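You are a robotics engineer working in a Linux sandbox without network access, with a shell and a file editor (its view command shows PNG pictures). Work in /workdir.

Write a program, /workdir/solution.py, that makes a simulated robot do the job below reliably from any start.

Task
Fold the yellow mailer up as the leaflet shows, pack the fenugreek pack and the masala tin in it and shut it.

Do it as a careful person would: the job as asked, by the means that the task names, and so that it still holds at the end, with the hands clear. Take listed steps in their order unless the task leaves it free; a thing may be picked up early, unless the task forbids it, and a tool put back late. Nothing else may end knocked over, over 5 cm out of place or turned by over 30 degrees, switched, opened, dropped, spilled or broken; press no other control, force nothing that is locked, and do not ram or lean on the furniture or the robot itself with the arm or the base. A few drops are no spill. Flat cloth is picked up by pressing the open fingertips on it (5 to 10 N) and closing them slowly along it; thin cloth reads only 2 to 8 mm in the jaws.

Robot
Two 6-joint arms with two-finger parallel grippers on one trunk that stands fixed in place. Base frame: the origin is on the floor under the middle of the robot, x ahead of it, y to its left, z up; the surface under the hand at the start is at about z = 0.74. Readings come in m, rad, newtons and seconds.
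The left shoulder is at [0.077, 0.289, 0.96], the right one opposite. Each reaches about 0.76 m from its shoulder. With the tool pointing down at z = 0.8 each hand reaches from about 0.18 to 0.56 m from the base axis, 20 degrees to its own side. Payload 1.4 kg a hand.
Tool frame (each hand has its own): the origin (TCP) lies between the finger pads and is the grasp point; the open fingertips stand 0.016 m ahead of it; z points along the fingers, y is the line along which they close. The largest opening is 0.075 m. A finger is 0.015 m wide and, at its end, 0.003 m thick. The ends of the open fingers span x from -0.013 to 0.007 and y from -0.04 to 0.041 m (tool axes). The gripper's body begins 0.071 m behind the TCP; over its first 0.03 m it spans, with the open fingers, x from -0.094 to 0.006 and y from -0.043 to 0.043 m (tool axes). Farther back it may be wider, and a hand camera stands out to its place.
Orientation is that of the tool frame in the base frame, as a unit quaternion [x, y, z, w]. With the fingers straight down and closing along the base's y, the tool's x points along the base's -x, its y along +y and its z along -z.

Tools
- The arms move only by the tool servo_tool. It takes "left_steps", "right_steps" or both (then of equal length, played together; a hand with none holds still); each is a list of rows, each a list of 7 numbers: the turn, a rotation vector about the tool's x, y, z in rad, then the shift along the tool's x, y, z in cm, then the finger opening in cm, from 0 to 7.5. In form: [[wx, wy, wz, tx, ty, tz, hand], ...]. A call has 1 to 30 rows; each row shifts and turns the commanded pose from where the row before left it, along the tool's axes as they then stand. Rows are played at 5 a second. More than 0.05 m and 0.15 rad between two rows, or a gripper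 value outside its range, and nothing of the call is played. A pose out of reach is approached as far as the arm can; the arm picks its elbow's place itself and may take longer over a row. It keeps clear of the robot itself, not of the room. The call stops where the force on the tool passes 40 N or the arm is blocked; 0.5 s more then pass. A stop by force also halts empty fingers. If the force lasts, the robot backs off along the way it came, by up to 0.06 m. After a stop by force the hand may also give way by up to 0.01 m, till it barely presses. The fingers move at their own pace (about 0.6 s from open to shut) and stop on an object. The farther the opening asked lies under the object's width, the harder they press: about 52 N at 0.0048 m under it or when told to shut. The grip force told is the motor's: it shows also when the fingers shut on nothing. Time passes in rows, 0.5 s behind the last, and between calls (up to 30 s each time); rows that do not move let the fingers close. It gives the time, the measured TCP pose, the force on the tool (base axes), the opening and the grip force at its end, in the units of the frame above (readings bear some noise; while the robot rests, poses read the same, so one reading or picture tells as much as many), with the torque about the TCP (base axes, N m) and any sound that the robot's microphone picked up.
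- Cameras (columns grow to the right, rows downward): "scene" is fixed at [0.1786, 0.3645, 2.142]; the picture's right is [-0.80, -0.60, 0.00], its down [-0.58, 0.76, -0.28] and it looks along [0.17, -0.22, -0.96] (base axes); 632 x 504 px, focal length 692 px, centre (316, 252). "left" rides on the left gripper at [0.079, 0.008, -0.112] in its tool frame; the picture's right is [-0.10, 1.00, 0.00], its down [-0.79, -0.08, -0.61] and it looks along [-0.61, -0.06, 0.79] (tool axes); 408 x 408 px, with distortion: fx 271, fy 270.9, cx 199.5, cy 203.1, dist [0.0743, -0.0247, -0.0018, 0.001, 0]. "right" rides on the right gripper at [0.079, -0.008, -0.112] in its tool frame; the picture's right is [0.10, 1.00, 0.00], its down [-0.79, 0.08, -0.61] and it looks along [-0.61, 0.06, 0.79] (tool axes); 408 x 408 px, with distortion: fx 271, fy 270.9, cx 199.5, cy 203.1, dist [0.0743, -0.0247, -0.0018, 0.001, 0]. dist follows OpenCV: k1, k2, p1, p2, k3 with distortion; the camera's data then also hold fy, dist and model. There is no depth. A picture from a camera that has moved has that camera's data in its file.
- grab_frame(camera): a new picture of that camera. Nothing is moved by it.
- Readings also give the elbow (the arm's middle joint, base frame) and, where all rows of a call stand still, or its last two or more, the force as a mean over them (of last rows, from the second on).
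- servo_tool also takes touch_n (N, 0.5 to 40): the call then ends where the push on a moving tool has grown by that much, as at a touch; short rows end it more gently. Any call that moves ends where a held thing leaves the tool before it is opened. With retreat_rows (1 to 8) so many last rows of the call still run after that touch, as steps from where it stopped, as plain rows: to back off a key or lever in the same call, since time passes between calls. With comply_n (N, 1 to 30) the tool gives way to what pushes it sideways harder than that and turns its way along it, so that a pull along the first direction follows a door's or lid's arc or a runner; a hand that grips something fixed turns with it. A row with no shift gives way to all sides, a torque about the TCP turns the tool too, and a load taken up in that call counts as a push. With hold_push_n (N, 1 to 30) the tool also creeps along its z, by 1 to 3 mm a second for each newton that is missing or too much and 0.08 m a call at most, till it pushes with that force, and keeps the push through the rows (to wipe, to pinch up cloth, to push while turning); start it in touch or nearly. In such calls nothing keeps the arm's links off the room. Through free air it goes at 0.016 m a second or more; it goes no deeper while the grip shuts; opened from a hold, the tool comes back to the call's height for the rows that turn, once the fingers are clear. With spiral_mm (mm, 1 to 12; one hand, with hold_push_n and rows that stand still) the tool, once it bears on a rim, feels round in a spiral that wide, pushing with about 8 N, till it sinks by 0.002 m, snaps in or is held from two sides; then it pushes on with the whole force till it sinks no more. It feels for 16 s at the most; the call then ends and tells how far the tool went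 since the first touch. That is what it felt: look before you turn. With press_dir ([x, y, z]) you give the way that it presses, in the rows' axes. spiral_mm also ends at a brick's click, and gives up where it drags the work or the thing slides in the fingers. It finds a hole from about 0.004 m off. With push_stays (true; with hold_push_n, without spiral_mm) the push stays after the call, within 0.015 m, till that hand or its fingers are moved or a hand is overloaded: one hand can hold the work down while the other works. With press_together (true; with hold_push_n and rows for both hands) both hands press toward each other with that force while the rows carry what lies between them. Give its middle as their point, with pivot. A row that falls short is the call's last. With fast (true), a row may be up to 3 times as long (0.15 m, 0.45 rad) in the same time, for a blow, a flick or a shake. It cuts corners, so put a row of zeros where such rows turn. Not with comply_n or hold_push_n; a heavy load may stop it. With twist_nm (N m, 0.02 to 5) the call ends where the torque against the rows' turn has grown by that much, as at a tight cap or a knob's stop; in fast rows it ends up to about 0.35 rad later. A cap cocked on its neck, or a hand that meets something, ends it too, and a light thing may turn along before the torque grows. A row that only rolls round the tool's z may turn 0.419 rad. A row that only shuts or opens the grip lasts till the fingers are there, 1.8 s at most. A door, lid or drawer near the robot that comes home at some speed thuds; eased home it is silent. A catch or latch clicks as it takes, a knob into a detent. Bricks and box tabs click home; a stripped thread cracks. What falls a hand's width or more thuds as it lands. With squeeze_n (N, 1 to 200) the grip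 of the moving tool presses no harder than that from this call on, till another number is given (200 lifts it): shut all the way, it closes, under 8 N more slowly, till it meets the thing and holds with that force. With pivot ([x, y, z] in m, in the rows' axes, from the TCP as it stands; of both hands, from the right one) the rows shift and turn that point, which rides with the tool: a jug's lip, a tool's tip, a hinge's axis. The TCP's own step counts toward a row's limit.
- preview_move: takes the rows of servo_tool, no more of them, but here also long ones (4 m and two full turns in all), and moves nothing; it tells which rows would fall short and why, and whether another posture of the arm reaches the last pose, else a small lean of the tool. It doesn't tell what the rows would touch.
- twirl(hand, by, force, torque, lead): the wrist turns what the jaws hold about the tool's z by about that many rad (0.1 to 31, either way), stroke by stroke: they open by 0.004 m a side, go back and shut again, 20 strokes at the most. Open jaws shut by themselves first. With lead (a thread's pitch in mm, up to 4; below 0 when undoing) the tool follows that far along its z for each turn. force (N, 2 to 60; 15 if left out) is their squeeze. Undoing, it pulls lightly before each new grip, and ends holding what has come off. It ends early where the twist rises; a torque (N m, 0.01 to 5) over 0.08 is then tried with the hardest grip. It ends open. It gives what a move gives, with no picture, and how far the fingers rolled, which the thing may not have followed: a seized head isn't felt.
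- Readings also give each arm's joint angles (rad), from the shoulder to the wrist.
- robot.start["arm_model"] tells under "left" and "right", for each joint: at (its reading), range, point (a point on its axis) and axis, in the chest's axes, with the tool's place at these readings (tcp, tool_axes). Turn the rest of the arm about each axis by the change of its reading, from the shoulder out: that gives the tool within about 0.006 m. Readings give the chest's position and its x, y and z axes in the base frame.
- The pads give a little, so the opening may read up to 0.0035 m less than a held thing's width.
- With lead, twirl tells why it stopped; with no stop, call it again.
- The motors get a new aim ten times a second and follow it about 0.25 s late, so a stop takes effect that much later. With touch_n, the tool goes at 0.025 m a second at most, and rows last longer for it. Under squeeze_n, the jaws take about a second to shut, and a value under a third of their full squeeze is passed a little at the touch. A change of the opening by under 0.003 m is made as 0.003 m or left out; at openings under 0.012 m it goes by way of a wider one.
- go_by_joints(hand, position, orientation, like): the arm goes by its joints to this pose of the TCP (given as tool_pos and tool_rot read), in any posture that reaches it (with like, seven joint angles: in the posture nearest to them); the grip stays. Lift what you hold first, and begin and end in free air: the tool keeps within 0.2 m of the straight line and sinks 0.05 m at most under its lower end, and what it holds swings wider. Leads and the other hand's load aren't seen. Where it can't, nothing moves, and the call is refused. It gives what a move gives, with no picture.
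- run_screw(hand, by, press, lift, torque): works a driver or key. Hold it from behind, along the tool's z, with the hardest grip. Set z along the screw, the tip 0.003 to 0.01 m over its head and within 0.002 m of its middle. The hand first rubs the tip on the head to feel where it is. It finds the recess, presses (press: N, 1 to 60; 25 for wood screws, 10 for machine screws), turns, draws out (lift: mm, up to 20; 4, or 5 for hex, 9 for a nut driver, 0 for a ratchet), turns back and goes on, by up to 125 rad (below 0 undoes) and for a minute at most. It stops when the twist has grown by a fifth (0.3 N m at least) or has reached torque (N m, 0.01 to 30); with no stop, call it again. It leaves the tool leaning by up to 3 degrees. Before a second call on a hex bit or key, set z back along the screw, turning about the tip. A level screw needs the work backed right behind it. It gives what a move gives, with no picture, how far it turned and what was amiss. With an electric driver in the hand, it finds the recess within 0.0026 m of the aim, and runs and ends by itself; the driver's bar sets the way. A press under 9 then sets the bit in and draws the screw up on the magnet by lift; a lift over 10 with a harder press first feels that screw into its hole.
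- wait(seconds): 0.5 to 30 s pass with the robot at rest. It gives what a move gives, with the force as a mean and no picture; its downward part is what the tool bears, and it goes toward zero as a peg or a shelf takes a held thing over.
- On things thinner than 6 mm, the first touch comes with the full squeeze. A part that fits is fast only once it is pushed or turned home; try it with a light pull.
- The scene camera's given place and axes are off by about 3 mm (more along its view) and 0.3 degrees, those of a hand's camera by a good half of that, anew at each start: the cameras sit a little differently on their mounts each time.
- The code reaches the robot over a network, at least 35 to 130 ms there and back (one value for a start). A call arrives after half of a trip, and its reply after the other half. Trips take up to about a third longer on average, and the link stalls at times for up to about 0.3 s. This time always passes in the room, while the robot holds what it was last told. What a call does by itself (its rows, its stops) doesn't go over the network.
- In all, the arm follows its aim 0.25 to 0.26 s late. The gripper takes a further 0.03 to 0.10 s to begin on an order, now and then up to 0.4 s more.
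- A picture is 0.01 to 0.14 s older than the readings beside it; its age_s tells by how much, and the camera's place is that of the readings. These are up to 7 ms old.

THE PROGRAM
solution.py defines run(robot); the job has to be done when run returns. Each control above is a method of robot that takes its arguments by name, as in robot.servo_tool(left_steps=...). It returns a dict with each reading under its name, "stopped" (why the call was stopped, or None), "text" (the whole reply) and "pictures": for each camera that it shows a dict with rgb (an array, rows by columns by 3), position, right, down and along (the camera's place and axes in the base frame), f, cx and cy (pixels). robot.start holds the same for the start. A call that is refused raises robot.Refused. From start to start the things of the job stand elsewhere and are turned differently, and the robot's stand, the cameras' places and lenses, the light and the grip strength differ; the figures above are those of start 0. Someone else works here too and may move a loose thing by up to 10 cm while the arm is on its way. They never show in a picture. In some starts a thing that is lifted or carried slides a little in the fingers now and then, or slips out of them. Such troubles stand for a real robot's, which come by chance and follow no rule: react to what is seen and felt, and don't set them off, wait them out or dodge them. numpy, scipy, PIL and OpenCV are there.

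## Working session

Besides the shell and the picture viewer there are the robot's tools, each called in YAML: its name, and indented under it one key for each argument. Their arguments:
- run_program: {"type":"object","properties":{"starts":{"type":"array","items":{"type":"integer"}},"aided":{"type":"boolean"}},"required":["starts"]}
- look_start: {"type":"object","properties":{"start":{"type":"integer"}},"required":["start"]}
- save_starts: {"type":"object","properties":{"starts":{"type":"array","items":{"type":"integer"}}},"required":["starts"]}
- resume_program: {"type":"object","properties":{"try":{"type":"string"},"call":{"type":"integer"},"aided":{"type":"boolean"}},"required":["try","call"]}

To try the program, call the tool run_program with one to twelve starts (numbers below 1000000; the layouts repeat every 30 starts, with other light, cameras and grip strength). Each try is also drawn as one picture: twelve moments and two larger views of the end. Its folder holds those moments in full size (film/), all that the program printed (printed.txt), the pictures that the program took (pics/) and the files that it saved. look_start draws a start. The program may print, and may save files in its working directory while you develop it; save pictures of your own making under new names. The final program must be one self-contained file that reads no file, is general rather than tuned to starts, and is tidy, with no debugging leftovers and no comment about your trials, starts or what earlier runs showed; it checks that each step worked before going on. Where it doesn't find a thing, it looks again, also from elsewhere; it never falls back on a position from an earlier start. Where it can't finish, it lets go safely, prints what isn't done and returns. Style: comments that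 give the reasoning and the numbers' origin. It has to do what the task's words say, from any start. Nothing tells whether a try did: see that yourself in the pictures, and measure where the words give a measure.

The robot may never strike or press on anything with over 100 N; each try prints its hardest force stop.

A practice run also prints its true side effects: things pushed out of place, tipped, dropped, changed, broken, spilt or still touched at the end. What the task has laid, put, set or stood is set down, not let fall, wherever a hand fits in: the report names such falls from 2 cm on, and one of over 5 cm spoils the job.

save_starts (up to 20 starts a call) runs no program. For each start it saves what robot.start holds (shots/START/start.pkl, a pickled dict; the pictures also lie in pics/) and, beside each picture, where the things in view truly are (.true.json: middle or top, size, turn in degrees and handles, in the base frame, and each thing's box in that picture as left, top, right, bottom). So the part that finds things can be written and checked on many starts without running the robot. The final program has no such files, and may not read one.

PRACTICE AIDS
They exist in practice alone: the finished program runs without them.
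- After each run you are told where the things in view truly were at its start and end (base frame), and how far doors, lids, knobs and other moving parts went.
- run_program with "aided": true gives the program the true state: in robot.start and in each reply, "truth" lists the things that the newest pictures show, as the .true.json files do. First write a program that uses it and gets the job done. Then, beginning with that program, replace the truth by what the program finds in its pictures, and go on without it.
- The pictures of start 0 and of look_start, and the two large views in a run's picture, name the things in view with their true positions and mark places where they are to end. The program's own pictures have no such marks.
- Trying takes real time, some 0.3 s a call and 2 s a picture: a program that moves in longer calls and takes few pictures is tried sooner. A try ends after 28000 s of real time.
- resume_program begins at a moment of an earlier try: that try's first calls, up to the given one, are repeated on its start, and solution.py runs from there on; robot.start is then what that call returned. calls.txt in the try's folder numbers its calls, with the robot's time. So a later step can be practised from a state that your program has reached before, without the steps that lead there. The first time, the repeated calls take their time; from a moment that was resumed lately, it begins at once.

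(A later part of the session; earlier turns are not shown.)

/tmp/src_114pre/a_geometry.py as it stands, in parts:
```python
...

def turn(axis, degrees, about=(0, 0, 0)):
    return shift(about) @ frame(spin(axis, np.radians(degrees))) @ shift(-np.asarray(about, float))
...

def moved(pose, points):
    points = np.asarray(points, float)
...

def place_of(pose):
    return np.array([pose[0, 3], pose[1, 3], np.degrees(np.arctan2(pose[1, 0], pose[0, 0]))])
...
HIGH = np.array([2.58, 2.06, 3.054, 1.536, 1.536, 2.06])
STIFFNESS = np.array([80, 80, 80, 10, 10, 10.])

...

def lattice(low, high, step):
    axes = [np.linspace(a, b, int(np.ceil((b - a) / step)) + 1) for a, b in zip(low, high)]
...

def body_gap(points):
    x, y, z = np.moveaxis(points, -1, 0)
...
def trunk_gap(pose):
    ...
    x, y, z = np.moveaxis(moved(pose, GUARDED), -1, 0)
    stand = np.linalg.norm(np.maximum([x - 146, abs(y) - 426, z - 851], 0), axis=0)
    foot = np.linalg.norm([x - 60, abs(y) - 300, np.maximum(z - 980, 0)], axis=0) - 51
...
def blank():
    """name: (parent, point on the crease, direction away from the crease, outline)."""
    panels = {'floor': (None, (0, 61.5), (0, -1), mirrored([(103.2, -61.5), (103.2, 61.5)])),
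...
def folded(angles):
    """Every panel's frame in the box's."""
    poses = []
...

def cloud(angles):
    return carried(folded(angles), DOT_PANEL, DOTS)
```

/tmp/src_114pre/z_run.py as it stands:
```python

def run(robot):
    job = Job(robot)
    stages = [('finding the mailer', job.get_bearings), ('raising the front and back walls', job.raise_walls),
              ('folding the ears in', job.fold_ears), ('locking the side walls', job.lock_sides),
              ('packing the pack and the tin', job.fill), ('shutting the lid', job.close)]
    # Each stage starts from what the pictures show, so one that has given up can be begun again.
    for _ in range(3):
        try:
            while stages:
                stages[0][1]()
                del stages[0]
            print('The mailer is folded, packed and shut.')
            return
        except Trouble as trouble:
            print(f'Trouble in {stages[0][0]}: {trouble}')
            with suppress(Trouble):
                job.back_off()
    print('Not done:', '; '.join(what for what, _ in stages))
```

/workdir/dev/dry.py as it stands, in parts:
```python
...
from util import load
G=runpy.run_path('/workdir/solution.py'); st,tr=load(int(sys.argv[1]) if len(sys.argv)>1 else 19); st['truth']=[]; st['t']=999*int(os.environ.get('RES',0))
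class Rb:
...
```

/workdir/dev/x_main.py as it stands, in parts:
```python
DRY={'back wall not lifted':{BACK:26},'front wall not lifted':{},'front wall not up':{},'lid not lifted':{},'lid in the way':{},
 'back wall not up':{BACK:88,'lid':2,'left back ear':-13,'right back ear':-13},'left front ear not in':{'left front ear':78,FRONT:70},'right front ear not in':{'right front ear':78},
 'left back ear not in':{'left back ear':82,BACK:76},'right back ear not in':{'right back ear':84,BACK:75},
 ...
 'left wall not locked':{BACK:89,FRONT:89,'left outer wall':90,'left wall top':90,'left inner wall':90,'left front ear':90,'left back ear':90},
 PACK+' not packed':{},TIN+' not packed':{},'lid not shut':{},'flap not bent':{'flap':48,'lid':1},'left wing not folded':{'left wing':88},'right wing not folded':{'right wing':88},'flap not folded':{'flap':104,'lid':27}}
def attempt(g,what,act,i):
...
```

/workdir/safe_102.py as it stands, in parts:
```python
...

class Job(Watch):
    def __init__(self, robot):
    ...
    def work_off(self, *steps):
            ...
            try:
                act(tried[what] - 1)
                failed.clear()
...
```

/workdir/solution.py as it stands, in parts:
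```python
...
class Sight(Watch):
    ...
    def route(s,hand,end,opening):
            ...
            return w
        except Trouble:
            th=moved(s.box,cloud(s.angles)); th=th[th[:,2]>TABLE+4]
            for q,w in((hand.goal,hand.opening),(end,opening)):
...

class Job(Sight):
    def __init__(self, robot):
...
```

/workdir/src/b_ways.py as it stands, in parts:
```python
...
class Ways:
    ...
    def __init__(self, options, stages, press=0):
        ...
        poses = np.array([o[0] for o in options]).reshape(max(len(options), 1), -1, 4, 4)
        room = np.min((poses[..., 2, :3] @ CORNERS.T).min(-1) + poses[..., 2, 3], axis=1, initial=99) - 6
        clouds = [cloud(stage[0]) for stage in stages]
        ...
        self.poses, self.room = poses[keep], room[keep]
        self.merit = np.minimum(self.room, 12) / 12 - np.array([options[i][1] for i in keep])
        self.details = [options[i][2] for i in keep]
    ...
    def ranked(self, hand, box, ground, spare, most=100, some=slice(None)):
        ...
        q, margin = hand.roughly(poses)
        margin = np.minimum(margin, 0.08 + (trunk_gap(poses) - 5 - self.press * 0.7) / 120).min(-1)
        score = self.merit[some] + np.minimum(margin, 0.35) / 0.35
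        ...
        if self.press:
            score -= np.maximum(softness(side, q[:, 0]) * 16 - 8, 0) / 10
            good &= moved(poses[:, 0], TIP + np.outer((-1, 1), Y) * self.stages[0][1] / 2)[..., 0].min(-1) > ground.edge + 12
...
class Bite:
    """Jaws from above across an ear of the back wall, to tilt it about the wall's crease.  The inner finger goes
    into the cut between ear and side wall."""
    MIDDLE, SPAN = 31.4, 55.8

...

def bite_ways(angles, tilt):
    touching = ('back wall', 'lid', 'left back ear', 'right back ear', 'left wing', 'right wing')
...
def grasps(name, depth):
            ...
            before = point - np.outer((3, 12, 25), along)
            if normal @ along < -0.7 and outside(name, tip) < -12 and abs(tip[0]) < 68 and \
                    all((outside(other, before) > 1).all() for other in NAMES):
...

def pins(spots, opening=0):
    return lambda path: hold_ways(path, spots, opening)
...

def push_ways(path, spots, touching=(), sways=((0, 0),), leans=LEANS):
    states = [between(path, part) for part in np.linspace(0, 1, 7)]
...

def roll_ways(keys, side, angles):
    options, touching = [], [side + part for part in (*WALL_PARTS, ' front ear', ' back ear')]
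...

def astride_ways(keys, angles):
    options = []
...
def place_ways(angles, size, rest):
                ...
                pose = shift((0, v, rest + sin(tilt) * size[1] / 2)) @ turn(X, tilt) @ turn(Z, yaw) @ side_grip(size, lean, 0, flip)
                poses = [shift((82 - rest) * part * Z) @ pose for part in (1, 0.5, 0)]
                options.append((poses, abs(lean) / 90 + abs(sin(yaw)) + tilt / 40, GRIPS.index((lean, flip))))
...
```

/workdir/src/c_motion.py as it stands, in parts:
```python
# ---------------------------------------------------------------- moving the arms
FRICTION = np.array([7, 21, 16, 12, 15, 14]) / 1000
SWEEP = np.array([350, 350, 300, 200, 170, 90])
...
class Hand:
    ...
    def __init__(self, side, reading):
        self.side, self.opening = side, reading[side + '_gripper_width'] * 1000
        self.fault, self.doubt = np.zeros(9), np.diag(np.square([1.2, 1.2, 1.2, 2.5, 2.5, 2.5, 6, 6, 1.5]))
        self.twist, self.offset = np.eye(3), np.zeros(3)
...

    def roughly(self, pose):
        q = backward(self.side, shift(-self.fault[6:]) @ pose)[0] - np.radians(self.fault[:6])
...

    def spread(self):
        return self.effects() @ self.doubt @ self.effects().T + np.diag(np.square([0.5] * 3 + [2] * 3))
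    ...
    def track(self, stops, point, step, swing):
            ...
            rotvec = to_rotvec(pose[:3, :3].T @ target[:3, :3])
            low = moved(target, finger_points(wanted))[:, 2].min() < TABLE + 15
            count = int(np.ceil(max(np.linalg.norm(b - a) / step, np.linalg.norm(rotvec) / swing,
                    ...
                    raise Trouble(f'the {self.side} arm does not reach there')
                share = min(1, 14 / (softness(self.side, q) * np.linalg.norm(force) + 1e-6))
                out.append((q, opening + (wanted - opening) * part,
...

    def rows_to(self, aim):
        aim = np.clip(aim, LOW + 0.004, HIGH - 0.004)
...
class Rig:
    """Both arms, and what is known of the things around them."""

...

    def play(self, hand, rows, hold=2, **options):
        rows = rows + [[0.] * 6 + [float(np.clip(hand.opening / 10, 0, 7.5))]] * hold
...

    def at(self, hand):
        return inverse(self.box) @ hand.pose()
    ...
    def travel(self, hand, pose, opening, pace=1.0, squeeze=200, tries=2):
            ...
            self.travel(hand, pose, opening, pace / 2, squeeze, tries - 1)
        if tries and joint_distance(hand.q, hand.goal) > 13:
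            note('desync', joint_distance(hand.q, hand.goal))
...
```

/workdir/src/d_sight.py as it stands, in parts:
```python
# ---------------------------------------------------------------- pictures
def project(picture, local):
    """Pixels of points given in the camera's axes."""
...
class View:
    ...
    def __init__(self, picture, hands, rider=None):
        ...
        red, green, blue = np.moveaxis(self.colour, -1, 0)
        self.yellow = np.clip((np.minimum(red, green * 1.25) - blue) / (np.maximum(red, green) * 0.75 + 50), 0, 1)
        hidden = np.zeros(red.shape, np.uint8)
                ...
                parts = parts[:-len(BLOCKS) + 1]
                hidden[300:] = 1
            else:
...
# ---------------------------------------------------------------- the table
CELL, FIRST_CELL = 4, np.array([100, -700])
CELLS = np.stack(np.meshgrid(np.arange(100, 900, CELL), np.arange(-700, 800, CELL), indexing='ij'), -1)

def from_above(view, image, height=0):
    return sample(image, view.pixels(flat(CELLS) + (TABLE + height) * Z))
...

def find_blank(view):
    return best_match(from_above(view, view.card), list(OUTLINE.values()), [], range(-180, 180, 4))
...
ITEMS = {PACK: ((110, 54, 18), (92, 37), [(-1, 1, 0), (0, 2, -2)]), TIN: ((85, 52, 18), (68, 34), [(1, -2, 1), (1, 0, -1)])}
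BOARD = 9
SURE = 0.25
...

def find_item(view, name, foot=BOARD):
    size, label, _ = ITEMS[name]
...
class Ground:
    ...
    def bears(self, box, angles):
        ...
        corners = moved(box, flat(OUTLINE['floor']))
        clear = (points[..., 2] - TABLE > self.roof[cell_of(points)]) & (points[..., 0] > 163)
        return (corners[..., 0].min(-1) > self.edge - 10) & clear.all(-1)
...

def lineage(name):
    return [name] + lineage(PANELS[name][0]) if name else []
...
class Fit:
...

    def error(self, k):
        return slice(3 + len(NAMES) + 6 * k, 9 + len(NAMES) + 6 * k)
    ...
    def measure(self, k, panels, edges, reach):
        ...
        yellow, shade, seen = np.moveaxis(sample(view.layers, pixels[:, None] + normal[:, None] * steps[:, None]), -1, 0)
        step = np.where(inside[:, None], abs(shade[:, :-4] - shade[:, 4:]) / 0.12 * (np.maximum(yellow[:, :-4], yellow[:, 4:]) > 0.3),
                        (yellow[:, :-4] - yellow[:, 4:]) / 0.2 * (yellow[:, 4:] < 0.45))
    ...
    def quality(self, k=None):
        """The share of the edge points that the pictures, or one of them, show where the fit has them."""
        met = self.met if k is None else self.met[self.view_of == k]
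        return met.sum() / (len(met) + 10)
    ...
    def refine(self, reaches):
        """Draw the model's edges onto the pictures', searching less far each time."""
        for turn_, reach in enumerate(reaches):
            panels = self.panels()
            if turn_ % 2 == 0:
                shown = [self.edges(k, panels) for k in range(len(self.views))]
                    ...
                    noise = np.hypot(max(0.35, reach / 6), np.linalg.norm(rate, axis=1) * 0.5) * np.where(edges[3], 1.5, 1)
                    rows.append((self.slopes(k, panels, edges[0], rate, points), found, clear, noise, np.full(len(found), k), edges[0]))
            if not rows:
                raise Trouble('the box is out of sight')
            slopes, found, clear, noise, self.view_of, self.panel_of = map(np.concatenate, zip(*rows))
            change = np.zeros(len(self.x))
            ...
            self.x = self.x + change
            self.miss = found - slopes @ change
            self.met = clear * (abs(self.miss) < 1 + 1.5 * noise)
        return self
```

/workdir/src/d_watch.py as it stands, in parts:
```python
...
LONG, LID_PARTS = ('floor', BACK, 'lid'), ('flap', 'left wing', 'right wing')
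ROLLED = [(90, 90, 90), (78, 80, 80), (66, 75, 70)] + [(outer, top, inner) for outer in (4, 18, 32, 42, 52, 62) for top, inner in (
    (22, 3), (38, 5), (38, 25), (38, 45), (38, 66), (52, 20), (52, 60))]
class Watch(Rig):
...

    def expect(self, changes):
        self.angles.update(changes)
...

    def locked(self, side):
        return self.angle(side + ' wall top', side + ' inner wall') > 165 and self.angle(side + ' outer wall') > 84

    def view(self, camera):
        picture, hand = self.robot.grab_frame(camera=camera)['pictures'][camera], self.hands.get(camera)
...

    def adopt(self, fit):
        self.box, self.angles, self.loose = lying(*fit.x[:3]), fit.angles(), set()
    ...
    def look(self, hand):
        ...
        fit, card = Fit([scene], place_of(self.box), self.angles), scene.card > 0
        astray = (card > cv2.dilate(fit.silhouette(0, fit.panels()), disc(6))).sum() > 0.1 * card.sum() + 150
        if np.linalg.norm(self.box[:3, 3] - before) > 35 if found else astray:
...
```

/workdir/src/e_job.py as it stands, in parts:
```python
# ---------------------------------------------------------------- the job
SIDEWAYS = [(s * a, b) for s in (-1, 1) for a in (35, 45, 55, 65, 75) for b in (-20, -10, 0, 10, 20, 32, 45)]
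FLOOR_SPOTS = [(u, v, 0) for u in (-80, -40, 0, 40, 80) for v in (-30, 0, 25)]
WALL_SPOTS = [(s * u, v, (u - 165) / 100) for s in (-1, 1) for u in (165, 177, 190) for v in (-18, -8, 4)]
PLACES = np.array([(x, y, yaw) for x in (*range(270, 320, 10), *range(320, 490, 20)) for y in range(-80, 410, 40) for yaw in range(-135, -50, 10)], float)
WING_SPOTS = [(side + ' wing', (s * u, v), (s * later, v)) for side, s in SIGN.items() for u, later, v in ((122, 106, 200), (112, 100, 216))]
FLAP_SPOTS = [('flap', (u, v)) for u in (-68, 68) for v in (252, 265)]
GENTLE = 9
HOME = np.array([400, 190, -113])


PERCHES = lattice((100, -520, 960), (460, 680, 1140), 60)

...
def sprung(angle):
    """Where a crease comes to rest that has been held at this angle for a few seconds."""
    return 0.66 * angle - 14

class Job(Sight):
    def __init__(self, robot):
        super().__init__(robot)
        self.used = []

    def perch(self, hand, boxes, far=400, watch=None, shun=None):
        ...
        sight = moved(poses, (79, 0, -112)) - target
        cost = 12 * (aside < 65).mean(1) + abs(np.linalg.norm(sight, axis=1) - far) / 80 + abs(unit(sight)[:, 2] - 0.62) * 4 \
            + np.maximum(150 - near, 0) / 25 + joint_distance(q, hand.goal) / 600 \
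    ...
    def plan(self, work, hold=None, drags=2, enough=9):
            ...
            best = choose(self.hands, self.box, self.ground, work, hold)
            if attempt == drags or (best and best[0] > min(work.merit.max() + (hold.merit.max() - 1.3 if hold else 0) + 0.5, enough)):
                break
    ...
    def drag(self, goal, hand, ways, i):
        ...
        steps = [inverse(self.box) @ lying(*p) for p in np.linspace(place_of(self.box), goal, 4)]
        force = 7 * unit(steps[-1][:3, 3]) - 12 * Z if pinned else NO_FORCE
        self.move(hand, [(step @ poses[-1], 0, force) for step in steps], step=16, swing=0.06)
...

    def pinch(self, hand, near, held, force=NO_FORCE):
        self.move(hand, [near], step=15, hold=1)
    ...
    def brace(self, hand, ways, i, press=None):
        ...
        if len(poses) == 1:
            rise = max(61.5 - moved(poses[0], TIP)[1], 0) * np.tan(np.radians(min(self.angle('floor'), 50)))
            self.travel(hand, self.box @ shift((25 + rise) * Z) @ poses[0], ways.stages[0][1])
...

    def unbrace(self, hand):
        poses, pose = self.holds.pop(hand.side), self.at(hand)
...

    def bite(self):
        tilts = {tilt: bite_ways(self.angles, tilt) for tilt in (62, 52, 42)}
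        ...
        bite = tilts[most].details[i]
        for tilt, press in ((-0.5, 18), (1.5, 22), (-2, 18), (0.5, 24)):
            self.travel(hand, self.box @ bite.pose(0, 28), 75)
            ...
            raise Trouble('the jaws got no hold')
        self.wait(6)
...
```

```bash
cd /workdir; cat > /tmp/e4.py <<'E'
exec(open('dev/ed.py').read())
import re,textwrap
def find(f,start):
    L=open(f).read().split('\n'); k=[i for i,l in enumerate(L) if l.strip().startswith(start)]
    assert k,(f,start); return L,k[0],len(L[k[0]])-len(L[k[0]].lstrip())
def com(f,start,text):
    L,i,n=find(f,start); L[i:i]=textwrap.wrap(' '.join(text.split()),120,initial_indent=' '*n+'# ',subsequent_indent=' '*n+'# ',break_on_hyphens=False); open(f,'w').write('\n'.join(L))
def doc(f,start,text):
    L,i,n=find(f,start); assert L[i].endswith(':') and '"""' not in L[i+1],start
    L[i+1:i+1]=textwrap.wrap('"""'+' '.join(text.split())+'"""',120,initial_indent=' '*(n+4),subsequent_indent=' '*(n+4),break_on_hyphens=False)+['']*start.startswith('class'); open(f,'w').write('\n'.join(L))
open('/tmp/cm.py','w').write(open('/tmp/e4.py').read().split('#END')[0])
#END
s=open(A).read(); open(A,'w').write('''"""Fold the yellow mailer as its leaflet shows, pack the fenugreek pack and the masala tin, and shut the lid.

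The leaflet's order: front and back walls up, the four ears in, the side walls up, their inner halves rolled over till
the tabs click, (the goods go in,) the lid's wings and tuck flap folded, the lid shut with these inside.

The mailer is modelled as stiff panels joined by creases.  After every step the model is fitted to the card's edges in
all three cameras.  That tells where the box is, how far each crease has stayed bent, and so whether the step has
worked; the same fit tells how far each hand truly is from where its motors read it.  The next step is the first one
that the pictures show as not done.  It is planned afresh by trying many hand poses against the model, the arms' reach
and the things on the table.  Where none will do, the box is first drawn to a better place.

Units are mm, degrees and N; only joint angles are in rad.  Poses are 4 x 4 matrices.  The box's frame lies in the middle
of its floor, with u along the front wall to the right, v toward the lid, and z up.
"""
'''+s)
com(A,'TABLE =',"The height of the table top as the task gives it, and half the thickness of the corrugated card.")
doc(A,'def turn(',"The pose that turns about an axis through a point.")
doc(A,'def moved(',"Points, or one point, taken through a pose or a stack of poses.")
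doc(A,'def place_of(',"(x, y, yaw) of something that lies on the table.")
com(A,'ROOT =',"""The arms' build as robot.start['arm_model'] tells it, which is the same for both: the foot, the links from there to the wrist, the
 wrist's place in the tool's axes, the wrist motor's offset, and the joints' ranges.  The third of the seven readings never changes, which leaves six joints.""")
com(A,'STIFFNESS =',"N m per rad by which a joint pushes when its aim lies beyond where it is: the wrist is much softer than the arm.")
com(A,'TIP =',"""In the tool's axes, from the task's figures and the hands' outlines in the pictures.  TIP: the middle of the shut fingers' end.
 FINGER: a finger is a wedge, given as (z, x of its sloping edge, thickness), with a straight back at FINGER_BACK.  LINK: the radius of the arm's links.
 BLOCKS: opposite corners of the gripper's body, the camera, its bracket and the wrist.""")
doc(A,'def lattice(',"Points that fill a block, at most a step apart.")
doc(A,'def body_gap(',"Distance of points (tool axes) from the rest of the hand, never overrated.")
com(A,'stand = np.linalg.norm',"The stand is a block out to x = 146 and up to z = 851, each foot a column of radius 51 up to z = 980.")
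sub(A,'''    """name: (parent, point on the crease, direction away from the crease, outline)."""''','''    """name: (parent, point on the crease, direction away from the crease, outline).  The sizes are those of the flat
    mailer as the cameras show it from above: a floor of 206 x 123 mm with walls 63 mm high.  A side wall has three
    parts, of which the inner one ends in the two locking tabs."""''')
sub(A,'''    """Every panel's frame in the box's."""''','''    """Every panel's frame in the box's.  The floor's "crease" is the one it shares with the back wall: its angle tells
    how far the whole blank has tipped backward."""''')
doc(A,'def cloud(',"Points all over the card in some state, for checking clearances.")

com(B,'room = np.min((poses',"The hand's body stays 6 mm off the table and 3 mm off the card, and the fingers off all that they are not to touch.")
com(B,'self.merit =',"Room counts up to 12 mm, which is more than a hand is ever off once its camera has had a look.")
com(B,'margin = np.minimum(margin, 0.08',"Spare range (rad) counts up to 0.35.  Nearness to the trunk counts like a lack of it, the more so under a press, which bends the arm.")
com(B,'score -= np.maximum(softness',"A pressing hand should tip over by no more than 8 degrees, and has to stand on the table, not beyond its edge.")
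com(B,'LEANS =',"(aside, ahead) of the hand's leans that are tried.  Beyond some 50 degrees the hand's body comes down on the table.")
sub(B,'''    into the cut between ear and side wall."""\n''','''    into the cut between ear and side wall.  Card that lies flat offers no other edges to take it by."""\n    # The ear's middle from the crease, and its width, at 118 mm from the blank's middle line.\n''')
doc(B,'def bite_ways(',"Either back ear, with the camera to either side, and the hand leaning along the crease to keep its body off the table.")
com(B,'if normal @ along < -0.7',"The jaws come in over open air, within 45 degrees of square to the edge, and stay clear of the side walls.")
doc(B,'def pins(',"The ways of pinning the blank down, as a function of the path that the other hand takes it through.")
doc(B,'def push_ways(',"Every heading, lean, spot and sway of a push, with a cost that is low for an upright hand and a long lever.")
doc(B,'def roll_ways(',"For rolling over, the jaws have to close across the wall, and the camera has to be at the front, away from the lid.")
doc(B,'def astride_ways(',"At the ridge's middle or to either side of it, with the camera to the left or right.")
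com(B,'GRIPS =',"(lean along the item's length, which end the camera is at).  Both items fit into the jaws only across their width.")
com(B,'poses = [shift((82 - rest)',"The item comes down from 82 mm, which clears the walls by 2 cm.")
com(B,'CORE =',"""The robot keeps its arms apart by itself and refuses or bends a move that would not.  CORE: points along the hand;
 GIRTH: the radii that go with the links' points and these.""")

com(C,'FRICTION =',"""FRICTION: how far (rad) each joint stays behind its aim while it moves, that is its friction over its stiffness.
 SWEEP: about how many mm the hand moves for one rad of each joint.""")
com(C,'self.fault, self.doubt =',"""fault: errors of the six joints' readings (degrees) and of the arm's foot (mm); doubt: their covariance, at first such as
 gives the 2 to 6 degrees and some mm that the task tells of.  seat: the error of the camera's place on the hand.  load: points of what the jaws hold.""")
doc(C,'def roughly(',"Joint readings that give these true poses, and their spare range.")
doc(C,'def spread(',"Covariance of the tool's turn and shift.")
com(C,'low = moved(target',"Close to the table the hand sinks no more than 8 mm a row, so that it touches softly.")
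com(C,'share = min(1, 14',"No more force is asked for than tips the hand by 14 degrees.")
doc(C,'def rows_to(',"Rows to an aim, each just inside the robot's limits of 50 mm and 0.15 rad.")
sub(C,'''    """Both arms, and what is known of the things around them."""''','''    """Both arms, and what is known of the things around them.  box: the floor's pose; angles: those of the creases;
    holds: the poses in which a hand holds the box; clicks: how many the microphone has picked up."""''')
doc(C,'def play(',"Play rows, 30 to a call, and then some that stand still, since the arm follows a quarter of a second late.")
doc(C,'def at(self, hand',"A hand's true pose in the floor's frame.")
com(C,'if tries and joint_distance(hand.q, hand.goal) > 13',"Friction leaves the hand a few mm short.  If it is farther off, the robot has bent the way and its aim is not the one thought.")

doc(D,'def project(',"x") if 0 else 0
com(D,'self.yellow =',"The card reads 0.5 or more on this scale, lit or shaded, and the grey table about 0.  card: 1 on it, -1 off it, 0 where hidden.")
com(D,'hidden[300:] = 1',"The gripper's own body fills the bottom quarter of a hand camera's picture.")
com(D,'CELL, FIRST_CELL =',"A map of the table in cells of 4 mm, about two pixels of the scene camera.")
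doc(D,'def from_above(',"An image of a view laid on the map, as if all in it were at this height above the table.")
doc(D,'def find_blank(',"(score, place) of the flat mailer; a perfect match scores 1.")
com(D,'BOARD = 9',"The thickness of the board that the items lie on, and the score from which an item counts as found: its coloured rim around the label scores 0.4 or more, anything else under 0.2.")
doc(D,'def find_item(',"(score, place) of an item that lies flat at this height, by the coloured rim around its white label.")
com(D,'clear = (points[..., 2] - TABLE >',"Card that is nearer than x = 163 could brush the robot's stand.")
com(D,'SLOTS =',"The four slots in the floor that take the side walls' tabs.")
doc(D,'def lineage(',"A panel and all that it hangs on.")
doc(D,'def error(',"Where in x the error of a view's pose is.")
com(D,'step = np.where(inside',"An edge against more card is a step in brightness, one against the table a step in yellowness; both scaled to 1 for a clear one.")
sub(D,"for turn_, reach in enumerate(reaches):","for count, reach in enumerate(reaches):"); sub(D,"if turn_ % 2 == 0:","if count % 2 == 0:")
sub(D,"np.full(len(found), k), edges[0]))","np.full(len(found), k)))"); sub(D,"self.view_of, self.panel_of =","self.view_of =")
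sub(D,"            self.miss = found - slopes @ change\n            self.met = clear * (abs(self.miss) < 1 + 1.5 * noise)","            self.met = clear * (abs(found - slopes @ change) < 1 + 1.5 * noise)")

com(W,'ROLLED =',"(outer wall, wall top, inner wall) that a side wall may be in after rolling: locked, nearly so, or sprung back out.")
doc(W,'def expect(',"Note the angles that a step should have left; the next survey starts from them, and tests them.")
doc(W,'def locked(',"A wall whose tabs are not in their slots springs open by far more than these few degrees.")
doc(W,'def view(',"A new picture.  Where it shows the open fingertips, these set the camera's place on the hand right.")
doc(W,'def adopt(',"Take a fit for the truth.  The blank lies either on its floor or on its lid, and a locked wall is square.")
com(W,'astray = ',"Without a fit, as when the arms hide most edges, the box counts as moved if a tenth of the card lies outside its outline.")

com(E,'SIDEWAYS =',"Leans that let the hand come in from beside the lid.")
com(E,'FLOOR_SPOTS =',"Where a hand may pin the blank down, as (u, v, cost): on its floor, or on a side wall that still lies flat.")
com(E,'PLACES =',"(x, y, yaw) that the box may be drawn to: where both arms reach, with its front wall roughly toward the robot.")
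com(E,'WING_SPOTS =',"Where a finger gets under the lid, whose wings and flap stand out: (panel, spot at first, spot later).")
sub(E,"GENTLE = 9\nHOME = np.array([400, 190, -113])\n\n\nPERCHES","""# The squeeze (N) for the goods: many times what their weight needs, and too little to crush a light carton.
GENTLE = 9
# The place at which the arms have the most ways for the most steps.
HOME = np.array([400, 190, -113])
# Where a waiting hand may put its camera.
PERCHES""")
sub(E,'''    """Where a crease comes to rest that has been held at this angle for a few seconds."""''','''    """Where a crease comes to rest that has been held at this angle for a few seconds.  The card gives elastically
    for the first 20 degrees and keeps two thirds of the rest, so a right angle takes bending to about 155."""''')
sub(E,"        self.used = []\n","        # The last poses of the ways that the present step has tried, and the tries left: the job takes about 22 steps.\n        self.used, self.tries = [], 64\n")
doc(E,'class Job(',"The steps of the job.  Each ends with a review, from which the next one is chosen.")
com(E,'cost = 12 * (aside < 65)',"In turn: card hidden from the scene camera; the distance; a view from some 40 degrees above; nearness to the card; the way there; crossing to the other arm's side; and poses that will not do at all.")
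com(E,'if attempt == drags or',"A way is good enough if its joints keep half the spare range that counts.")
doc(E,'def pinch(',"Close the jaws on a panel.  The 3 mm card reads over 1.6 mm in them, though the pads give.")
com(E,'force = 7 * unit',"The pads grip the card better (0.7 or more) than the card the table (0.45), so 12 N down carry the 7 N forward that it takes.")
com(E,'rise = max(61.5',"On a tipped blank the spot is up in the air at first.  More than 16 N would tip the soft wrist over.")
doc(E,'def unbrace(',"Take the force off first: an arm that is still sprung would flick the box as it lets go.")
doc(E,'def bite(',"""The first fold.  The jaws take a back ear by its two cut edges and lever the back wall up with the lid, while they press
 the floor down.  The more room there is the farther they go; a crease that has been bent before is only worth going beyond that.""")
com(E,'for tilt, press in ((-0.5, 18)',"Both fingertips have to sink beside a 3 mm edge, so each try tilts the jaws a little differently.")
com(E,'self.wait(6)',"The longer a crease is held, the more of its bend it keeps.")
doc(E,'def push(',"""Plan and make a push through these changes of the creases, while the other hand holds the box in one of the holds' ways.
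 barred tells, for the ways' poses and a place of the box, which will not do.""")
doc(E,'def ear(',"Push an ear in from behind, near its end.  Its wall gives a few degrees with the push: first inward, then outward.")
com(E,'if roll.flat:',"x") if 0 else 0
com(E,'self.move(holder, [shift(34 * Z)',"The soft arm sags under the box, so 34 mm at the grip open a gap of about 2 cm under the wall.")
doc(E,'def roll(',"""Roll a side wall over its ears and lock it; each of its two tabs clicks.  Before that, a nudge stands the back wall up so
 that its ear lies under the wall's top, or, for the second wall, leans the lid back so that its wing leaves room for the hand.""")
com(E,'top = upright(roll.heading',"Last, a push on the wall's top drives both tabs fully home.")
com(E,'if np.linalg.norm(item[:3, 3] - before[:3, 3]) < 25',"If it lies much as it was thought to, the small rest is made up on the way down; else the hand follows it and looks again.")
com(E,'self.move(hand, [(pose, width + 8)]',"Opening by only 4 mm a side keeps the fingers off the walls.")
com(E,'if len(hand.load) and abs(',"What is still in the jaws goes back to where it lay; it is never let fall.")
com(E,'spots = [(BACK, (u, 108))',"The tips of the front ears stay more than nearest ahead of the robot, lest they catch on its stand as they rise.")
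doc(E,'def raise_front(',"Pinch the front wall and bend it past upright, pressing the floor down with it.")
doc(E,'def raise_walls(',"""The front wall can be got at only once the back wall's crease lets the blank rock; it is then the handle for all else.  Both
 walls should rest within some 10 degrees of upright, for the side walls to catch their ears; a little less is put up with.""")
doc(E,'def fold_ears(',"Bent to 142 degrees, an ear springs back to about 80.")
doc(E,'def lock_sides(',"Both side walls are raised before either is rolled, in the leaflet's order.  From 25 degrees on a finger fits behind one.")
doc(E,'def fill(',"The tin goes on top of the pack, which is longer and 18 mm thick: together they are far lower than the walls, and the hand keeps to the box's middle.")
doc(E,'def wing(',"""Push a wing in till it rests at a right angle.  The lid gives with the push, forward at first and then backward.  A finger that
 neither leans well to the front nor has its straight back to the wing tends to ride up on it, so such ways come last.""")
doc(E,'def bend_flap(',"The flap's crease is hardly weaker than the lid's, so it is pinched and bent with the lid drawn back a little.")
doc(E,'def close(',"The wings have to rest at 80 degrees or more to pass inside the side walls.  The lid is shut when it lies within 3 degrees of level.")
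com(E,'keys = [(lid, flap, -44',"See Astride.  The flap is 57 mm long, so its end passes the front wall's top with the lid at about 70 degrees.")

between(E,"    def work_off(","    def back_off(",'''    def work_off(self, *steps):
        """Steps are (what, due, act, tries).  The first that is due is done, till the pictures show none due.  One that
        has just failed waits for the others, which may get the box into a better place."""
        tried, used, failed = {step[0]: 0 for step in steps}, {step[0]: [] for step in steps}, set()
        while due := [step for step in steps if step[1]()]:
            left = [step for step in due if tried[step[0]] < step[3]]
            if not left or not self.tries:
                raise Trouble(f'could not {due[0][0]}')
            what, _, act, _ = min(left, key=lambda step: step[0] in failed)
            note('--', what, tried[what])
            tried[what], self.used, self.tries = tried[what] + 1, used[what], self.tries - 1
            print(f'Step: {what}' + ', once more' * (tried[what] > 1))
            try:
                self.attempt(what, act, tried[what] - 1)
                failed.clear()
            except Trouble as trouble:
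                print(f'Broken off: {trouble}')
                note('TROUBLE', trouble)
                failed.add(what)
                self.back_off()

    def attempt(self, what, act, count):
        act(count)

''')
for a,b in (("'back wall not lifted'","'lift the back wall'"),("'front wall not lifted'","'lift the front wall'"),("'front wall not up'","'stand the front wall up'"),
  ("'lid in the way'","'get the lid out of the way'"),("'lid not lifted'","'lift the lid'"),("'back wall not up'","'stand the back wall up'"),("f'{name} not in'","f'fold the {name} in'"),
  ("f'{side} wall not lifted'","f'raise the {side} wall'"),("f'{side} wall not locked'","f'lock the {side} wall'"),("PACK + ' not packed'","f'pack the {PACK}'"),("TIN + ' not packed'","f'pack the {TIN}'"),
  ("f'{side} wing not folded'","f'fold the {side} wing'"),("'flap not bent'","'bend the flap'"),("Trouble('lid not shut')","Trouble('could not shut the lid')"),("'lid not shut'","'shut the lid'")): sub(E,a,b)
E
python3 /tmp/e4.py && cat dev/x_main.py | head -40; cat v.sh
```

```text
DRY={'back wall not lifted':{BACK:26},'front wall not lifted':{},'front wall not up':{},'lid not lifted':{},'lid in the way':{},
 'back wall not up':{BACK:88,'lid':2,'left back ear':-13,'right back ear':-13},'left front ear not in':{'left front ear':78,FRONT:70},'right front ear not in':{'right front ear':78},
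 'left back ear not in':{'left back ear':82,BACK:76},'right back ear not in':{'right back ear':84,BACK:75},
 'right wall not lifted':{'right outer wall':50,FRONT:83},'left wall not lifted':{'left outer wall':50},
 'right wall not locked':{'right outer wall':90,'right wall top':90,'right inner wall':90,'right front ear':90,'right back ear':90},
 'left wall not locked':{BACK:89,FRONT:89,'left outer wall':90,'left wall top':90,'left inner wall':90,'left front ear':90,'left back ear':90},
 PACK+' not packed':{},TIN+' not packed':{},'lid not shut':{},'flap not bent':{'flap':48,'lid':1},'left wing not folded':{'left wing':88},'right wing not folded':{'right wing':88},'flap not folded':{'flap':104,'lid':27}}
def attempt(g,what,act,i):
    g.loud=g.verbose or 'locked' in what or 'shut' in what
    if g.robot.last['t']>2400: raise RuntimeError('too long')
    act(i)
    if getattr(g,'dry',0): g.packed|={what[:-11]}; g.angles.update(DRY[what]); g.robot.ang.update(g.angles)
def wrap(name,f):
    old=getattr(Job,name)
    def new(g,*a):
        note('--',name,*[round(x) for x in a if not isinstance(x,list)]); old(g,*a)
        if getattr(g,'dry',0): g.angles.update(f(*a)); g.angles['floor']=g.angle(BACK)*(g.angle('floor')>0)*(name=='tip' or g.angle(BACK)<35); g.robot.ang.update(g.angles)
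    setattr(Job,name,new)
wrap('tip',lambda to:{'floor':to}); wrap('raise_front',lambda to,k=0:{'floor':26,FRONT:.66*to-11}); wrap('lift_lid',lambda to,h:{'floor':0,BACK:.66*to-14})
Job.attempt=attempt; Job.verbose=False
def main(g):
    g.loud=False
    if g.robot.start['t']>1: return resumed(g)
    g.get_bearings()
    if getattr(g,'dry',0): g.box=lying(*find_blank(View(g.robot.start['pictures']['scene'],[Hand(h,g.robot.start) for h in SIDES]))[1])
    stages=[g.raise_walls,g.fold_ears,g.lock_sides,g.fill,g.close][:1 if os.environ.get('W') else 9]
    for _ in range(2):
        try:
            while stages: stages[0](); del stages[0]
            return note('DONE')
        except Trouble as e:
            note('STAGE TROUBLE',e)
            with suppress(Trouble): g.back_off()
# v.sh run pattern starts... : condensed logs
r=$1; shift; for s in "$@"; do echo "#### $s"; grep -vE "settle|look|^plan|item seen" runs/${r}_start$s/out.txt | sed -E "s/\(the readings are.*//; s/; the commanded pose.*//; s/stopped in row [0-9]+ \((left|right) hand\): //; s/the force on the tool passed its limit at/LIMIT/" | grep -vE "${G:-^zzz}" | cut -c1-${W:-130} | head -${H:-60}; done
```

```bash
cd /workdir; cat > /tmp/e5.py <<'E'
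exec(open('/tmp/cm.py').read())
def recom(f,old,start,text):
    L=open(f).read().split('\n'); i=[k for k,l in enumerate(L) if old in l][0]; j=i
    while L[j].strip().startswith('#'): j+=1
    del L[i:j]; open(f,'w').write('\n'.join(L)); com(f,start,text)
recom(E,'The soft arm sags','self.move(holder, [shift(34 * Z)',"The box hangs down in the jaws, so it takes 34 mm at the grip to make room for a fingertip.")
recom(E,'See Astride','keys = [(lid, flap, -44',"See Astride.  With the lid at 70 degrees the flap's end is below the front wall's top, and the jaws can let it out.")
between(E,'        """The tin goes on top','        self.work_off((f\'pack','''        """End to end the two are longer than the box inside, and side by side they leave no room for the fingers.  So
        the tin goes on top of the larger pack; together they are 36 mm high, far lower than the walls."""\n''')
X_='dev/x_main.py'
for a,b in (("'back wall not lifted'","'lift the back wall'"),("'front wall not lifted'","'lift the front wall'"),("'front wall not up'","'stand the front wall up'"),
  ("'lid in the way'","'get the lid out of the way'"),("'lid not lifted'","'lift the lid'"),("'back wall not up'","'stand the back wall up'"),
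  ("PACK+' not packed'","'pack the '+PACK"),("TIN+' not packed'","'pack the '+TIN"),("'flap not bent'","'bend the flap'"),("'lid not shut'","'shut the lid'"),("what[:-11]","what[9:]"),("'locked' in what","'lock' in what"),("lambda to:{'floor'","lambda to,n=0:{'floor'")): sub(X_,a,b)
s=open(X_).read()
s=re.sub(r"'(\w+ \w+ ear) not in'",r"'fold the \1 in'",s); s=re.sub(r"'(\w+ wall) not lifted'",r"'raise the \1'",s); s=re.sub(r"'(\w+ wall) not locked'",r"'lock the \1'",s); s=re.sub(r"'(\w+ wing) not folded'",r"'fold the \1'",s)
open(X_,'w').write(s)
open('src/z_run.py','w').write('''

def run(robot):
    job = Job(robot)
    stages = [('finding the mailer', job.get_bearings), ('raising the front and back walls', job.raise_walls),
              ('folding the ears in', job.fold_ears), ('locking the side walls', job.lock_sides),
              ('packing the pack and the tin', job.fill), ('shutting the lid', job.close)]
    # Each stage starts from what the pictures show, so one that has given up can be begun again.
    for _ in range(3):
        try:
            while stages:
                stages[0][1]()
                del stages[0]
            print('The mailer is folded, packed and shut.')
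            return
        except Trouble as trouble:
            print(f'Trouble in {stages[0][0]}: {trouble}')
            with suppress(Trouble):
                job.back_off()
    print('Not done:', '; '.join(what for what, _ in stages))
''')
E
python3 /tmp/e5.py
cat > build.py <<'E'
import re,glob,ast,io,tokenize,textwrap
s=''.join(open(f).read() for f in sorted(glob.glob('/workdir/src/[a-z]_*.py')))
s=re.sub(r"except Trouble as trouble:\n *note\([^\n]*\n","except Trouble:\n",s)
s=re.sub(r"\n *note\([^\n]*","",s)
s=s.replace('class Job(Sight)','class Job(Watch)').replace("self.attempt(what, act, tried[what] - 1)","act(tried[what] - 1)").replace("    def attempt(self, what, act, count):\n        act(count)\n\n","")
s=re.sub(r"\n{4,}","\n\n\n",s); s=re.sub(r"\n+(# -{20})",r"\n\n\n\1",s)
assert 'note(' not in s and 'tell(' not in s
def bare(s):
    t=ast.parse(s)
    for n in ast.walk(t):
        if isinstance(n,ast.Expr) and isinstance(n.value,ast.Constant): n.value.value=''
    return ast.dump(t)
before=bare(s); N=120
# docstrings and comments
L=s.split('\n')
for n in sorted((n.body[0] for n in ast.walk(ast.parse(s)) if isinstance(n,(ast.FunctionDef,ast.ClassDef)) and ast.get_docstring(n)),key=lambda n:-n.lineno):
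    t=L[n.lineno-1:n.end_lineno]; t=re.sub(r'([.!]) (?=[A-Z])',r'\1  ',' '.join(' '.join(t).split())); t=re.sub(r'\. +','.  ',t); p=' '*n.col_offset
    L[n.lineno-1:n.end_lineno]=textwrap.wrap(t,N,initial_indent=p,subsequent_indent=p,break_on_hyphens=False)
i=0
while i<len(L):
    if re.match(r' *# [^-]',L[i]):
        j=i
        while re.match(r' *# [^-]',L[j]): j+=1
        p=L[i][:L[i].index('#')+2]; t=re.sub(r'\. +','.  ',' '.join(l.strip()[2:] for l in L[i:j]))
        w=textwrap.wrap(t,N,initial_indent=p,subsequent_indent=p,break_on_hyphens=False); L[i:j]=w; i+=len(w)
    else: i+=1
s='\n'.join(L)
# long logical lines are laid out anew
def lay(text,ind):
    toks=[t for t in tokenize.generate_tokens(io.StringIO(text).readline) if t.string.strip()]
    cuts=[]; stack=[]; fs=0
    for k,t in enumerate(toks):
        name=tokenize.tok_name[t.type]
        if k and not fs and toks[k-1].end[1]<t.start[1]:
            p=toks[k-1].string; w=t.string
            c=0 if p==',' and stack and not lam(toks,k) else 0.5 if w in('for','if','else') and k>0 and p!=':' else 1.5 if w in('or','and') else 2.5 if w in('+','-','&','|') and toks[k+1].start[1]>t.end[1] \
              else 3.5 if w in('@','*','/','<','>') and toks[k+1].start[1]>t.end[1] else 4 if p==':' and stack else 3 if p=='=' and not stack else None
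            if c is not None and not (w in('if','for') and k==0): cuts.append((t.start[1],c+len(stack)*2+(0 if stack else 3.5),tuple(stack)))
        if name=='FSTRING_START': fs+=1
        if name=='FSTRING_END': fs-=1
        if not fs and t.type==tokenize.OP:
            if t.string in '([{': stack.append(t.end[1])
            elif t.string in ')]}': stack.pop()
    head=text.split()[0] in('if','for','while','elif','def','with')
    best=[None]
    def go(start,col,cols,lines,cost):
        if best[0] and cost>=best[0][0]: return
        if col+len(text)-start<=N: best[0]=(cost+2*(len(text)-start<12),lines+[' '*col+text[start:]]); return
        if len(lines)>7: return
        for pos,c,st in sorted((c for c in cuts if start+8<c[0] and col+c[0]-start<=N+1-2*(not c[2])),key=lambda c:(c[1],-c[0]))[:14]:
            cs={**cols,**{b:col+b-start for b in st if b>start}}
            new=cs[st[-1]] if st else ind+4+4*head
            if new==ind+4 and head: new+=4
            go(pos,new,cs,lines+[' '*col+text[start:pos].rstrip()+' \\'*(not st)],cost+9+c+max(new-ind-40,0)/12+(N-col-pos+start)/50)
    go(0,ind,{},[],0)
    return best[0] and best[0][1]
def lam(toks,k):
    for t in toks[:k][::-1]:
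        if t.string in('lambda','for'): return True
        if t.type!=tokenize.NAME and t.string!=',' or t.string=='in': return False
L=s.split('\n'); spans=[]; first=None
for t in tokenize.generate_tokens(io.StringIO(s).readline):
    if t.type==tokenize.NEWLINE: spans.append((first,t.start[0])); first=None
    elif first is None and t.type not in(tokenize.NL,tokenize.COMMENT,tokenize.INDENT,tokenize.DEDENT): first=t.start[0]
for a,b in spans[::-1]:
    part=L[a-1:b]
    if max(map(len,part))>N and not part[0].strip().startswith('"""'):
        new=lay(' '.join(l.strip().rstrip('\\').strip() for l in part),len(part[0])-len(part[0].lstrip()))
        if new: L[a-1:b]=new
s='\n'.join(L); assert bare(s)==before
open('/workdir/solution.py','w').write(s); compile(s,'s','exec'); print(len(L),'lines',len(s),'bytes; long:',[i+1 for i,l in enumerate(L) if len(l)>N])
E
python3 build.py; cp solution.py /tmp/clean.py; sh dd.sh 13 25 2>&1 | cut -c1-900
```

```text
2496 lines 138390 bytes; long: [12]
#13 Step: lift the back wall; Traceback(most recent call last):; try: G['main'](g); ok='dry ok'; self.work_off(('lift the back wall', lambda: angle(BACK) < 15 and angle(FRONT) < 36, lambda _: self.bite(), 8);('lift the front wall', lambda: angle(BACK) >= 15 and angle(FRONT) < 36, self.lift_front, 10)); self.attempt(what, act, tried[what] - 1); KeyError: 'lift the back wall';
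#25 Step: lift the back wall; Traceback(most recent call last):; try: G['main'](g); ok='dry ok'; self.work_off(('lift the back wall', lambda: angle(BACK) < 15 and angle(FRONT) < 36, lambda _: self.bite(), 8);('lift the front wall', lambda: angle(BACK) >= 15 and angle(FRONT) < 36, self.lift_front, 10)); self.attempt(what, act, tried[what] - 1); KeyError: 'lift the back wall';
Traceback (most recent call last):
  File "/tmp/e5.py", line 1, in <module>
    exec(open('/tmp/cm.py').read())
    ~~~~^^^^^^^^^^^^^^^^^^^^^^^^^^^
  File "<string>", line 11
    open('/tmp/cm.py','w').write(open('/tmp/e4.py').read().split('
                                                                 ^
SyntaxError: unterminated string literal (detected at line 11)
```

```bash
cd /workdir; head -10 /tmp/e4.py > /tmp/cm.py; python3 /tmp/e5.py && sed -i 's/^Units are mm, degrees and N; only joint angles are in rad.  Poses are 4 x 4 matrices.  The box.s frame lies in the middle$/Units are mm, degrees and N; only joint angles are in rad.  Poses are 4 x 4 matrices.  The floor'"'"'s frame lies in the/; s/^of its floor, with u along/middle of the box'"'"'s floor, with u along/' src/a_geometry.py && python3 build.py && cp solution.py /tmp/clean.py && sh dd.sh 13 25 2>&1 | sed 's/Step: [^;]*;//g' | cut -c1-900
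cat > /tmp/t2.py <<'E'
exec(open('/tmp/base.py').read())
import json
lo=[];
for s in range(30):
    st=pickle.load(open('/workdir/shots/%d/start.pkl'%s,'rb')); H=[Hand(h,st) for h in SIDES]; v=View(st['pictures']['scene'],H)
    lo.append([round(find_item(v,n)[0],2) for n in ITEMS])
print(lo)
E
python3 /tmp/t2.py
```

```text
2497 lines 138464 bytes; long: []
#13                      LTBW(l1.9)(l1.9) engaged -0.5 53.8; levered 42 53.8; LTFW L85(r0.8) LTFW1 T4156(l1.9) LTFW2 R136 >324,232,-92(l1.6) STFWU R140 >364,216,-92(r1.5) LTL L136 >380,200,-135(r0.7) STBWU(r0.9) FTLFEI >360,160,-125(l1.6) FTLBEI >320,160,-105(l0.2) FTRFEI >400,240,-85(r1.6) FTRBEI(r-0.3) RTRW >400,320,-95(r1.9) RTLW >400,200,-85(l1.8) LTRW(r0.0) nudge('flap',(68, 252)) [68 134 179 h-60 l63,-10]; LTLW(l0.8) nudge('left wing',(-134, 195)) [-134 53 134 h0 l-0,-10]; PTFP >360,120,-115(r1.2) holds 54.0; PTMT(r1.7) holds 54.0; FTRW >400,160,-135(r0.8) FTLW >380,160,-95(l1.2) BTF(r0.9) STL >360,160,-85(l1.1) DONE; dry ok 1199 s sim, 165 s cpu;
#25                      LTBW(l1.9)(r1.8) engaged -0.5 53.8; levered 62 53.8; LTFW L85(r0.3) LTFW1 T4156(l1.9) LTFW2 R124(l1.9) STFWU R140 >380,120,-115(r1.9) LTL L136(r0.5) STBWU(r1.0) FTLFEI(l1.6) FTLBEI >360,120,-105(l0.3) FTRFEI >380,160,-75(r1.8) FTRBEI >340,120,-75(r0.2) RTRW >400,160,-95(r1.9) RTLW(l1.7) LTRW >440,120,-85(r0.2) nudge('flap',(68, 252)) [68 134 179 h-74 l72,-10]; LTLW(l1.2) nudge('left wing',(-134, 210)) [-134 54 149 h0 l-0,-10]; PTFP >360,120,-115(r1.2) holds 54.0; PTMT(r1.7) holds 54.0; FTRW >420,160,-135(r0.7) FTLW >380,160,-95(l1.2) BTF(r0.9) STL >420,160,-55(l1.5) DONE; dry ok 1183 s sim, 158 s cpu;
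[[0.62, 0.65], [0.67, 0.72], [0.16, 0.14], [0.39, 0.62], [0.57, 0.63], [0.44, 0.42], [0.57, 0.57], [0.13, 0.37], [0.62, 0.65], [0.24, 0.7], [0.45, 0.52], [0.59, 0.64], [0.5, 0.49], [0.55, 0.64], [0.57, 0.66], [0.57, 0.68], [0.6, 0.58], [0.54, 0.54], [0.12, 0.16], [0.57, 0.46], [0.38, 0.61], [0.64, 0.76], [0.62, 0.53], [0.64, 0.66], [0.18, 0.16], [0.63, 0.3], [0.13, 0.14], [0.16, 0.33], [0.57, 0.54], [0.14, 0.13]]
```

```bash
cd /workdir; python3 - <<'E'
exec(open('dev/ed.py').read())
import re
s=open(D).read(); s2=re.sub(r"found: its\s+(# )?coloured","found: in full view its\n# coloured",s); print(s!=s2); open(D,'w').write(s2)
E
python3 build.py; cp solution.py /tmp/clean_114.py; rm -rf /tmp/src_114; cp -r src /tmp/src_114; grep -n "^BOARD" -B4 solution.py; grep -n "def raise_walls" -A62 solution.py
```

```text
True
2497 lines 138477 bytes; long: []
1256-ITEMS = {PACK: ((110, 54, 18), (92, 37), [(-1, 1, 0), (0, 2, -2)]),
1257-         TIN: ((85, 52, 18), (68, 34), [(1, -2, 1), (1, 0, -1)])}
1258-# The thickness of the board that the items lie on, and the score from which an item counts as found: in full view its
1259-# coloured rim around the label scores 0.4 or more, anything else under 0.2.
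1260:BOARD = 9
2343:    def raise_walls(self):
2344-        """The front wall can be got at only once the back wall's crease lets the blank rock; it is then the handle for
2345-        all else.  Both walls should rest within some 10 degrees of upright, for the side walls to catch their ears; a
2346-        little less is put up with."""
2347-        angle = self.angle
2348-        self.work_off(('lift the back wall', lambda: angle(BACK) < 15 and angle(FRONT) < 36, lambda _: self.bite(), 8),
2349-                      ('lift the front wall', lambda: angle(BACK) >= 15 and angle(FRONT) < 36, self.lift_front, 10))
2350-        for least, to in ((74, 140), (62, 125)):
2351-            with suppress(Trouble):
2352-                self.work_off(('stand the front wall up', lambda: angle(FRONT) < least,
2353-                               lambda attempt: self.raise_front(to - attempt % 3 * 5), 4),
2354-                              ('get the lid out of the way', lambda: angle(FRONT) < least and angle(BACK) < 38,
2355-                               lambda _: self.lift_lid(85, WALL_SPOTS), 2))
2356-        self.work_off(('lift the lid', lambda: angle(BACK) < 64, lambda _: self.lift_lid(136, WALL_SPOTS), 7))
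2357-        for least, tries in ((83, 2), (80, 3)):
2358-            with suppress(Trouble):
2359-                self.work_off(('stand the back wall up', lambda: angle(BACK) < least,
2360-                               lambda _: self.crease_back(), tries))
2361-
2362-    def fold_ears(self):
2363-        """Bent to 142 degrees, an ear springs back to about 80."""
2364-        def fold_in(side, wall, least):
2365-            name = f'{side} {wall.split()[0]} ear'
2366-            return f'fold the {name} in', lambda: self.angle(name) \
2367-                < least, lambda attempt: self.ear(side, wall, 142 + attempt % 3 * 5), 3
2368-
2369-        # The side wall can push an ear the rest of the way, but less surely the more of it is left.
2370-        with suppress(Trouble):
2371-            self.work_off(*(fold_in(side, wall, 74) for side in SIDES for wall in (FRONT, BACK)))
2372-        self.work_off(*(fold_in(side, wall, 58) for side in SIDES for wall in (FRONT, BACK)))
2373-
2374-    def lock_sides(self):
2375-        """Both side walls are raised before either is rolled, in the leaflet's order.  From 25 degrees on a finger fits
2376-        behind one."""
2377-        def lift(side):
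2378-            return f'raise the {side} wall', lambda: self.angle(side + ' outer wall') \
2379-                < 25, lambda _: self.raise_side(side), 4
2380-
2381-        def lock(side):
2382-            return f'lock the {side} wall', lambda: not self.locked(side), lambda _: self.roll(side), 6
2383-
2384-        self.work_off(lift(RIGHT), lift(LEFT))
2385-        # A bent wing is in the hand's way, and can be pushed straight only once the other wall holds the back wall.
2386-        self.work_off(*map(lock,
2387-                           sorted(SIDES, key=lambda side: max(self.angle(side + ' wing'), 4) + 2 * (side == LEFT))))
2388-
2389-    def fill(self):
2390-        """End to end the two are longer than the box inside, and side by side they leave no room for the fingers.  So
2391-        the tin goes on top of the larger pack; together they are 36 mm high, far lower than the walls."""
2392-        self.work_off((f'pack the {PACK}', lambda: PACK not in self.packed,
2393-                       lambda attempt: self.pack(PACK, HALF, attempt), 6))
2394-        self.work_off((f'pack the {TIN}', lambda: TIN not in self.packed,
2395-                       lambda attempt: self.pack(TIN, HALF + 18, attempt), 6))
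2396-
2397-    def wing(self, side, attempt):
2398-        """Push a wing in till it rests at a right angle.  The lid gives with the push, forward at first and then
2399-        backward.  A finger that neither leans well to the front nor has its straight back to the wing tends to ride up
2400-        on it, so such ways come last."""
2401-        s, name, lid = SIGN[side], side + ' wing', self.angle('lid')
2402-        start, to = self.angle(name), min(157 + 3 * attempt, 163)
2403-        leans = LEANS + [(s * a, b) for a in (38, 55) for b in (-32, -25)]
2404-        changes = [{name: start + (to - start) * part, 'lid': lid + give}
2405-                   for part, give in ((.25, 8), (.5, 3), (.75, -4), (1, -9))]
```

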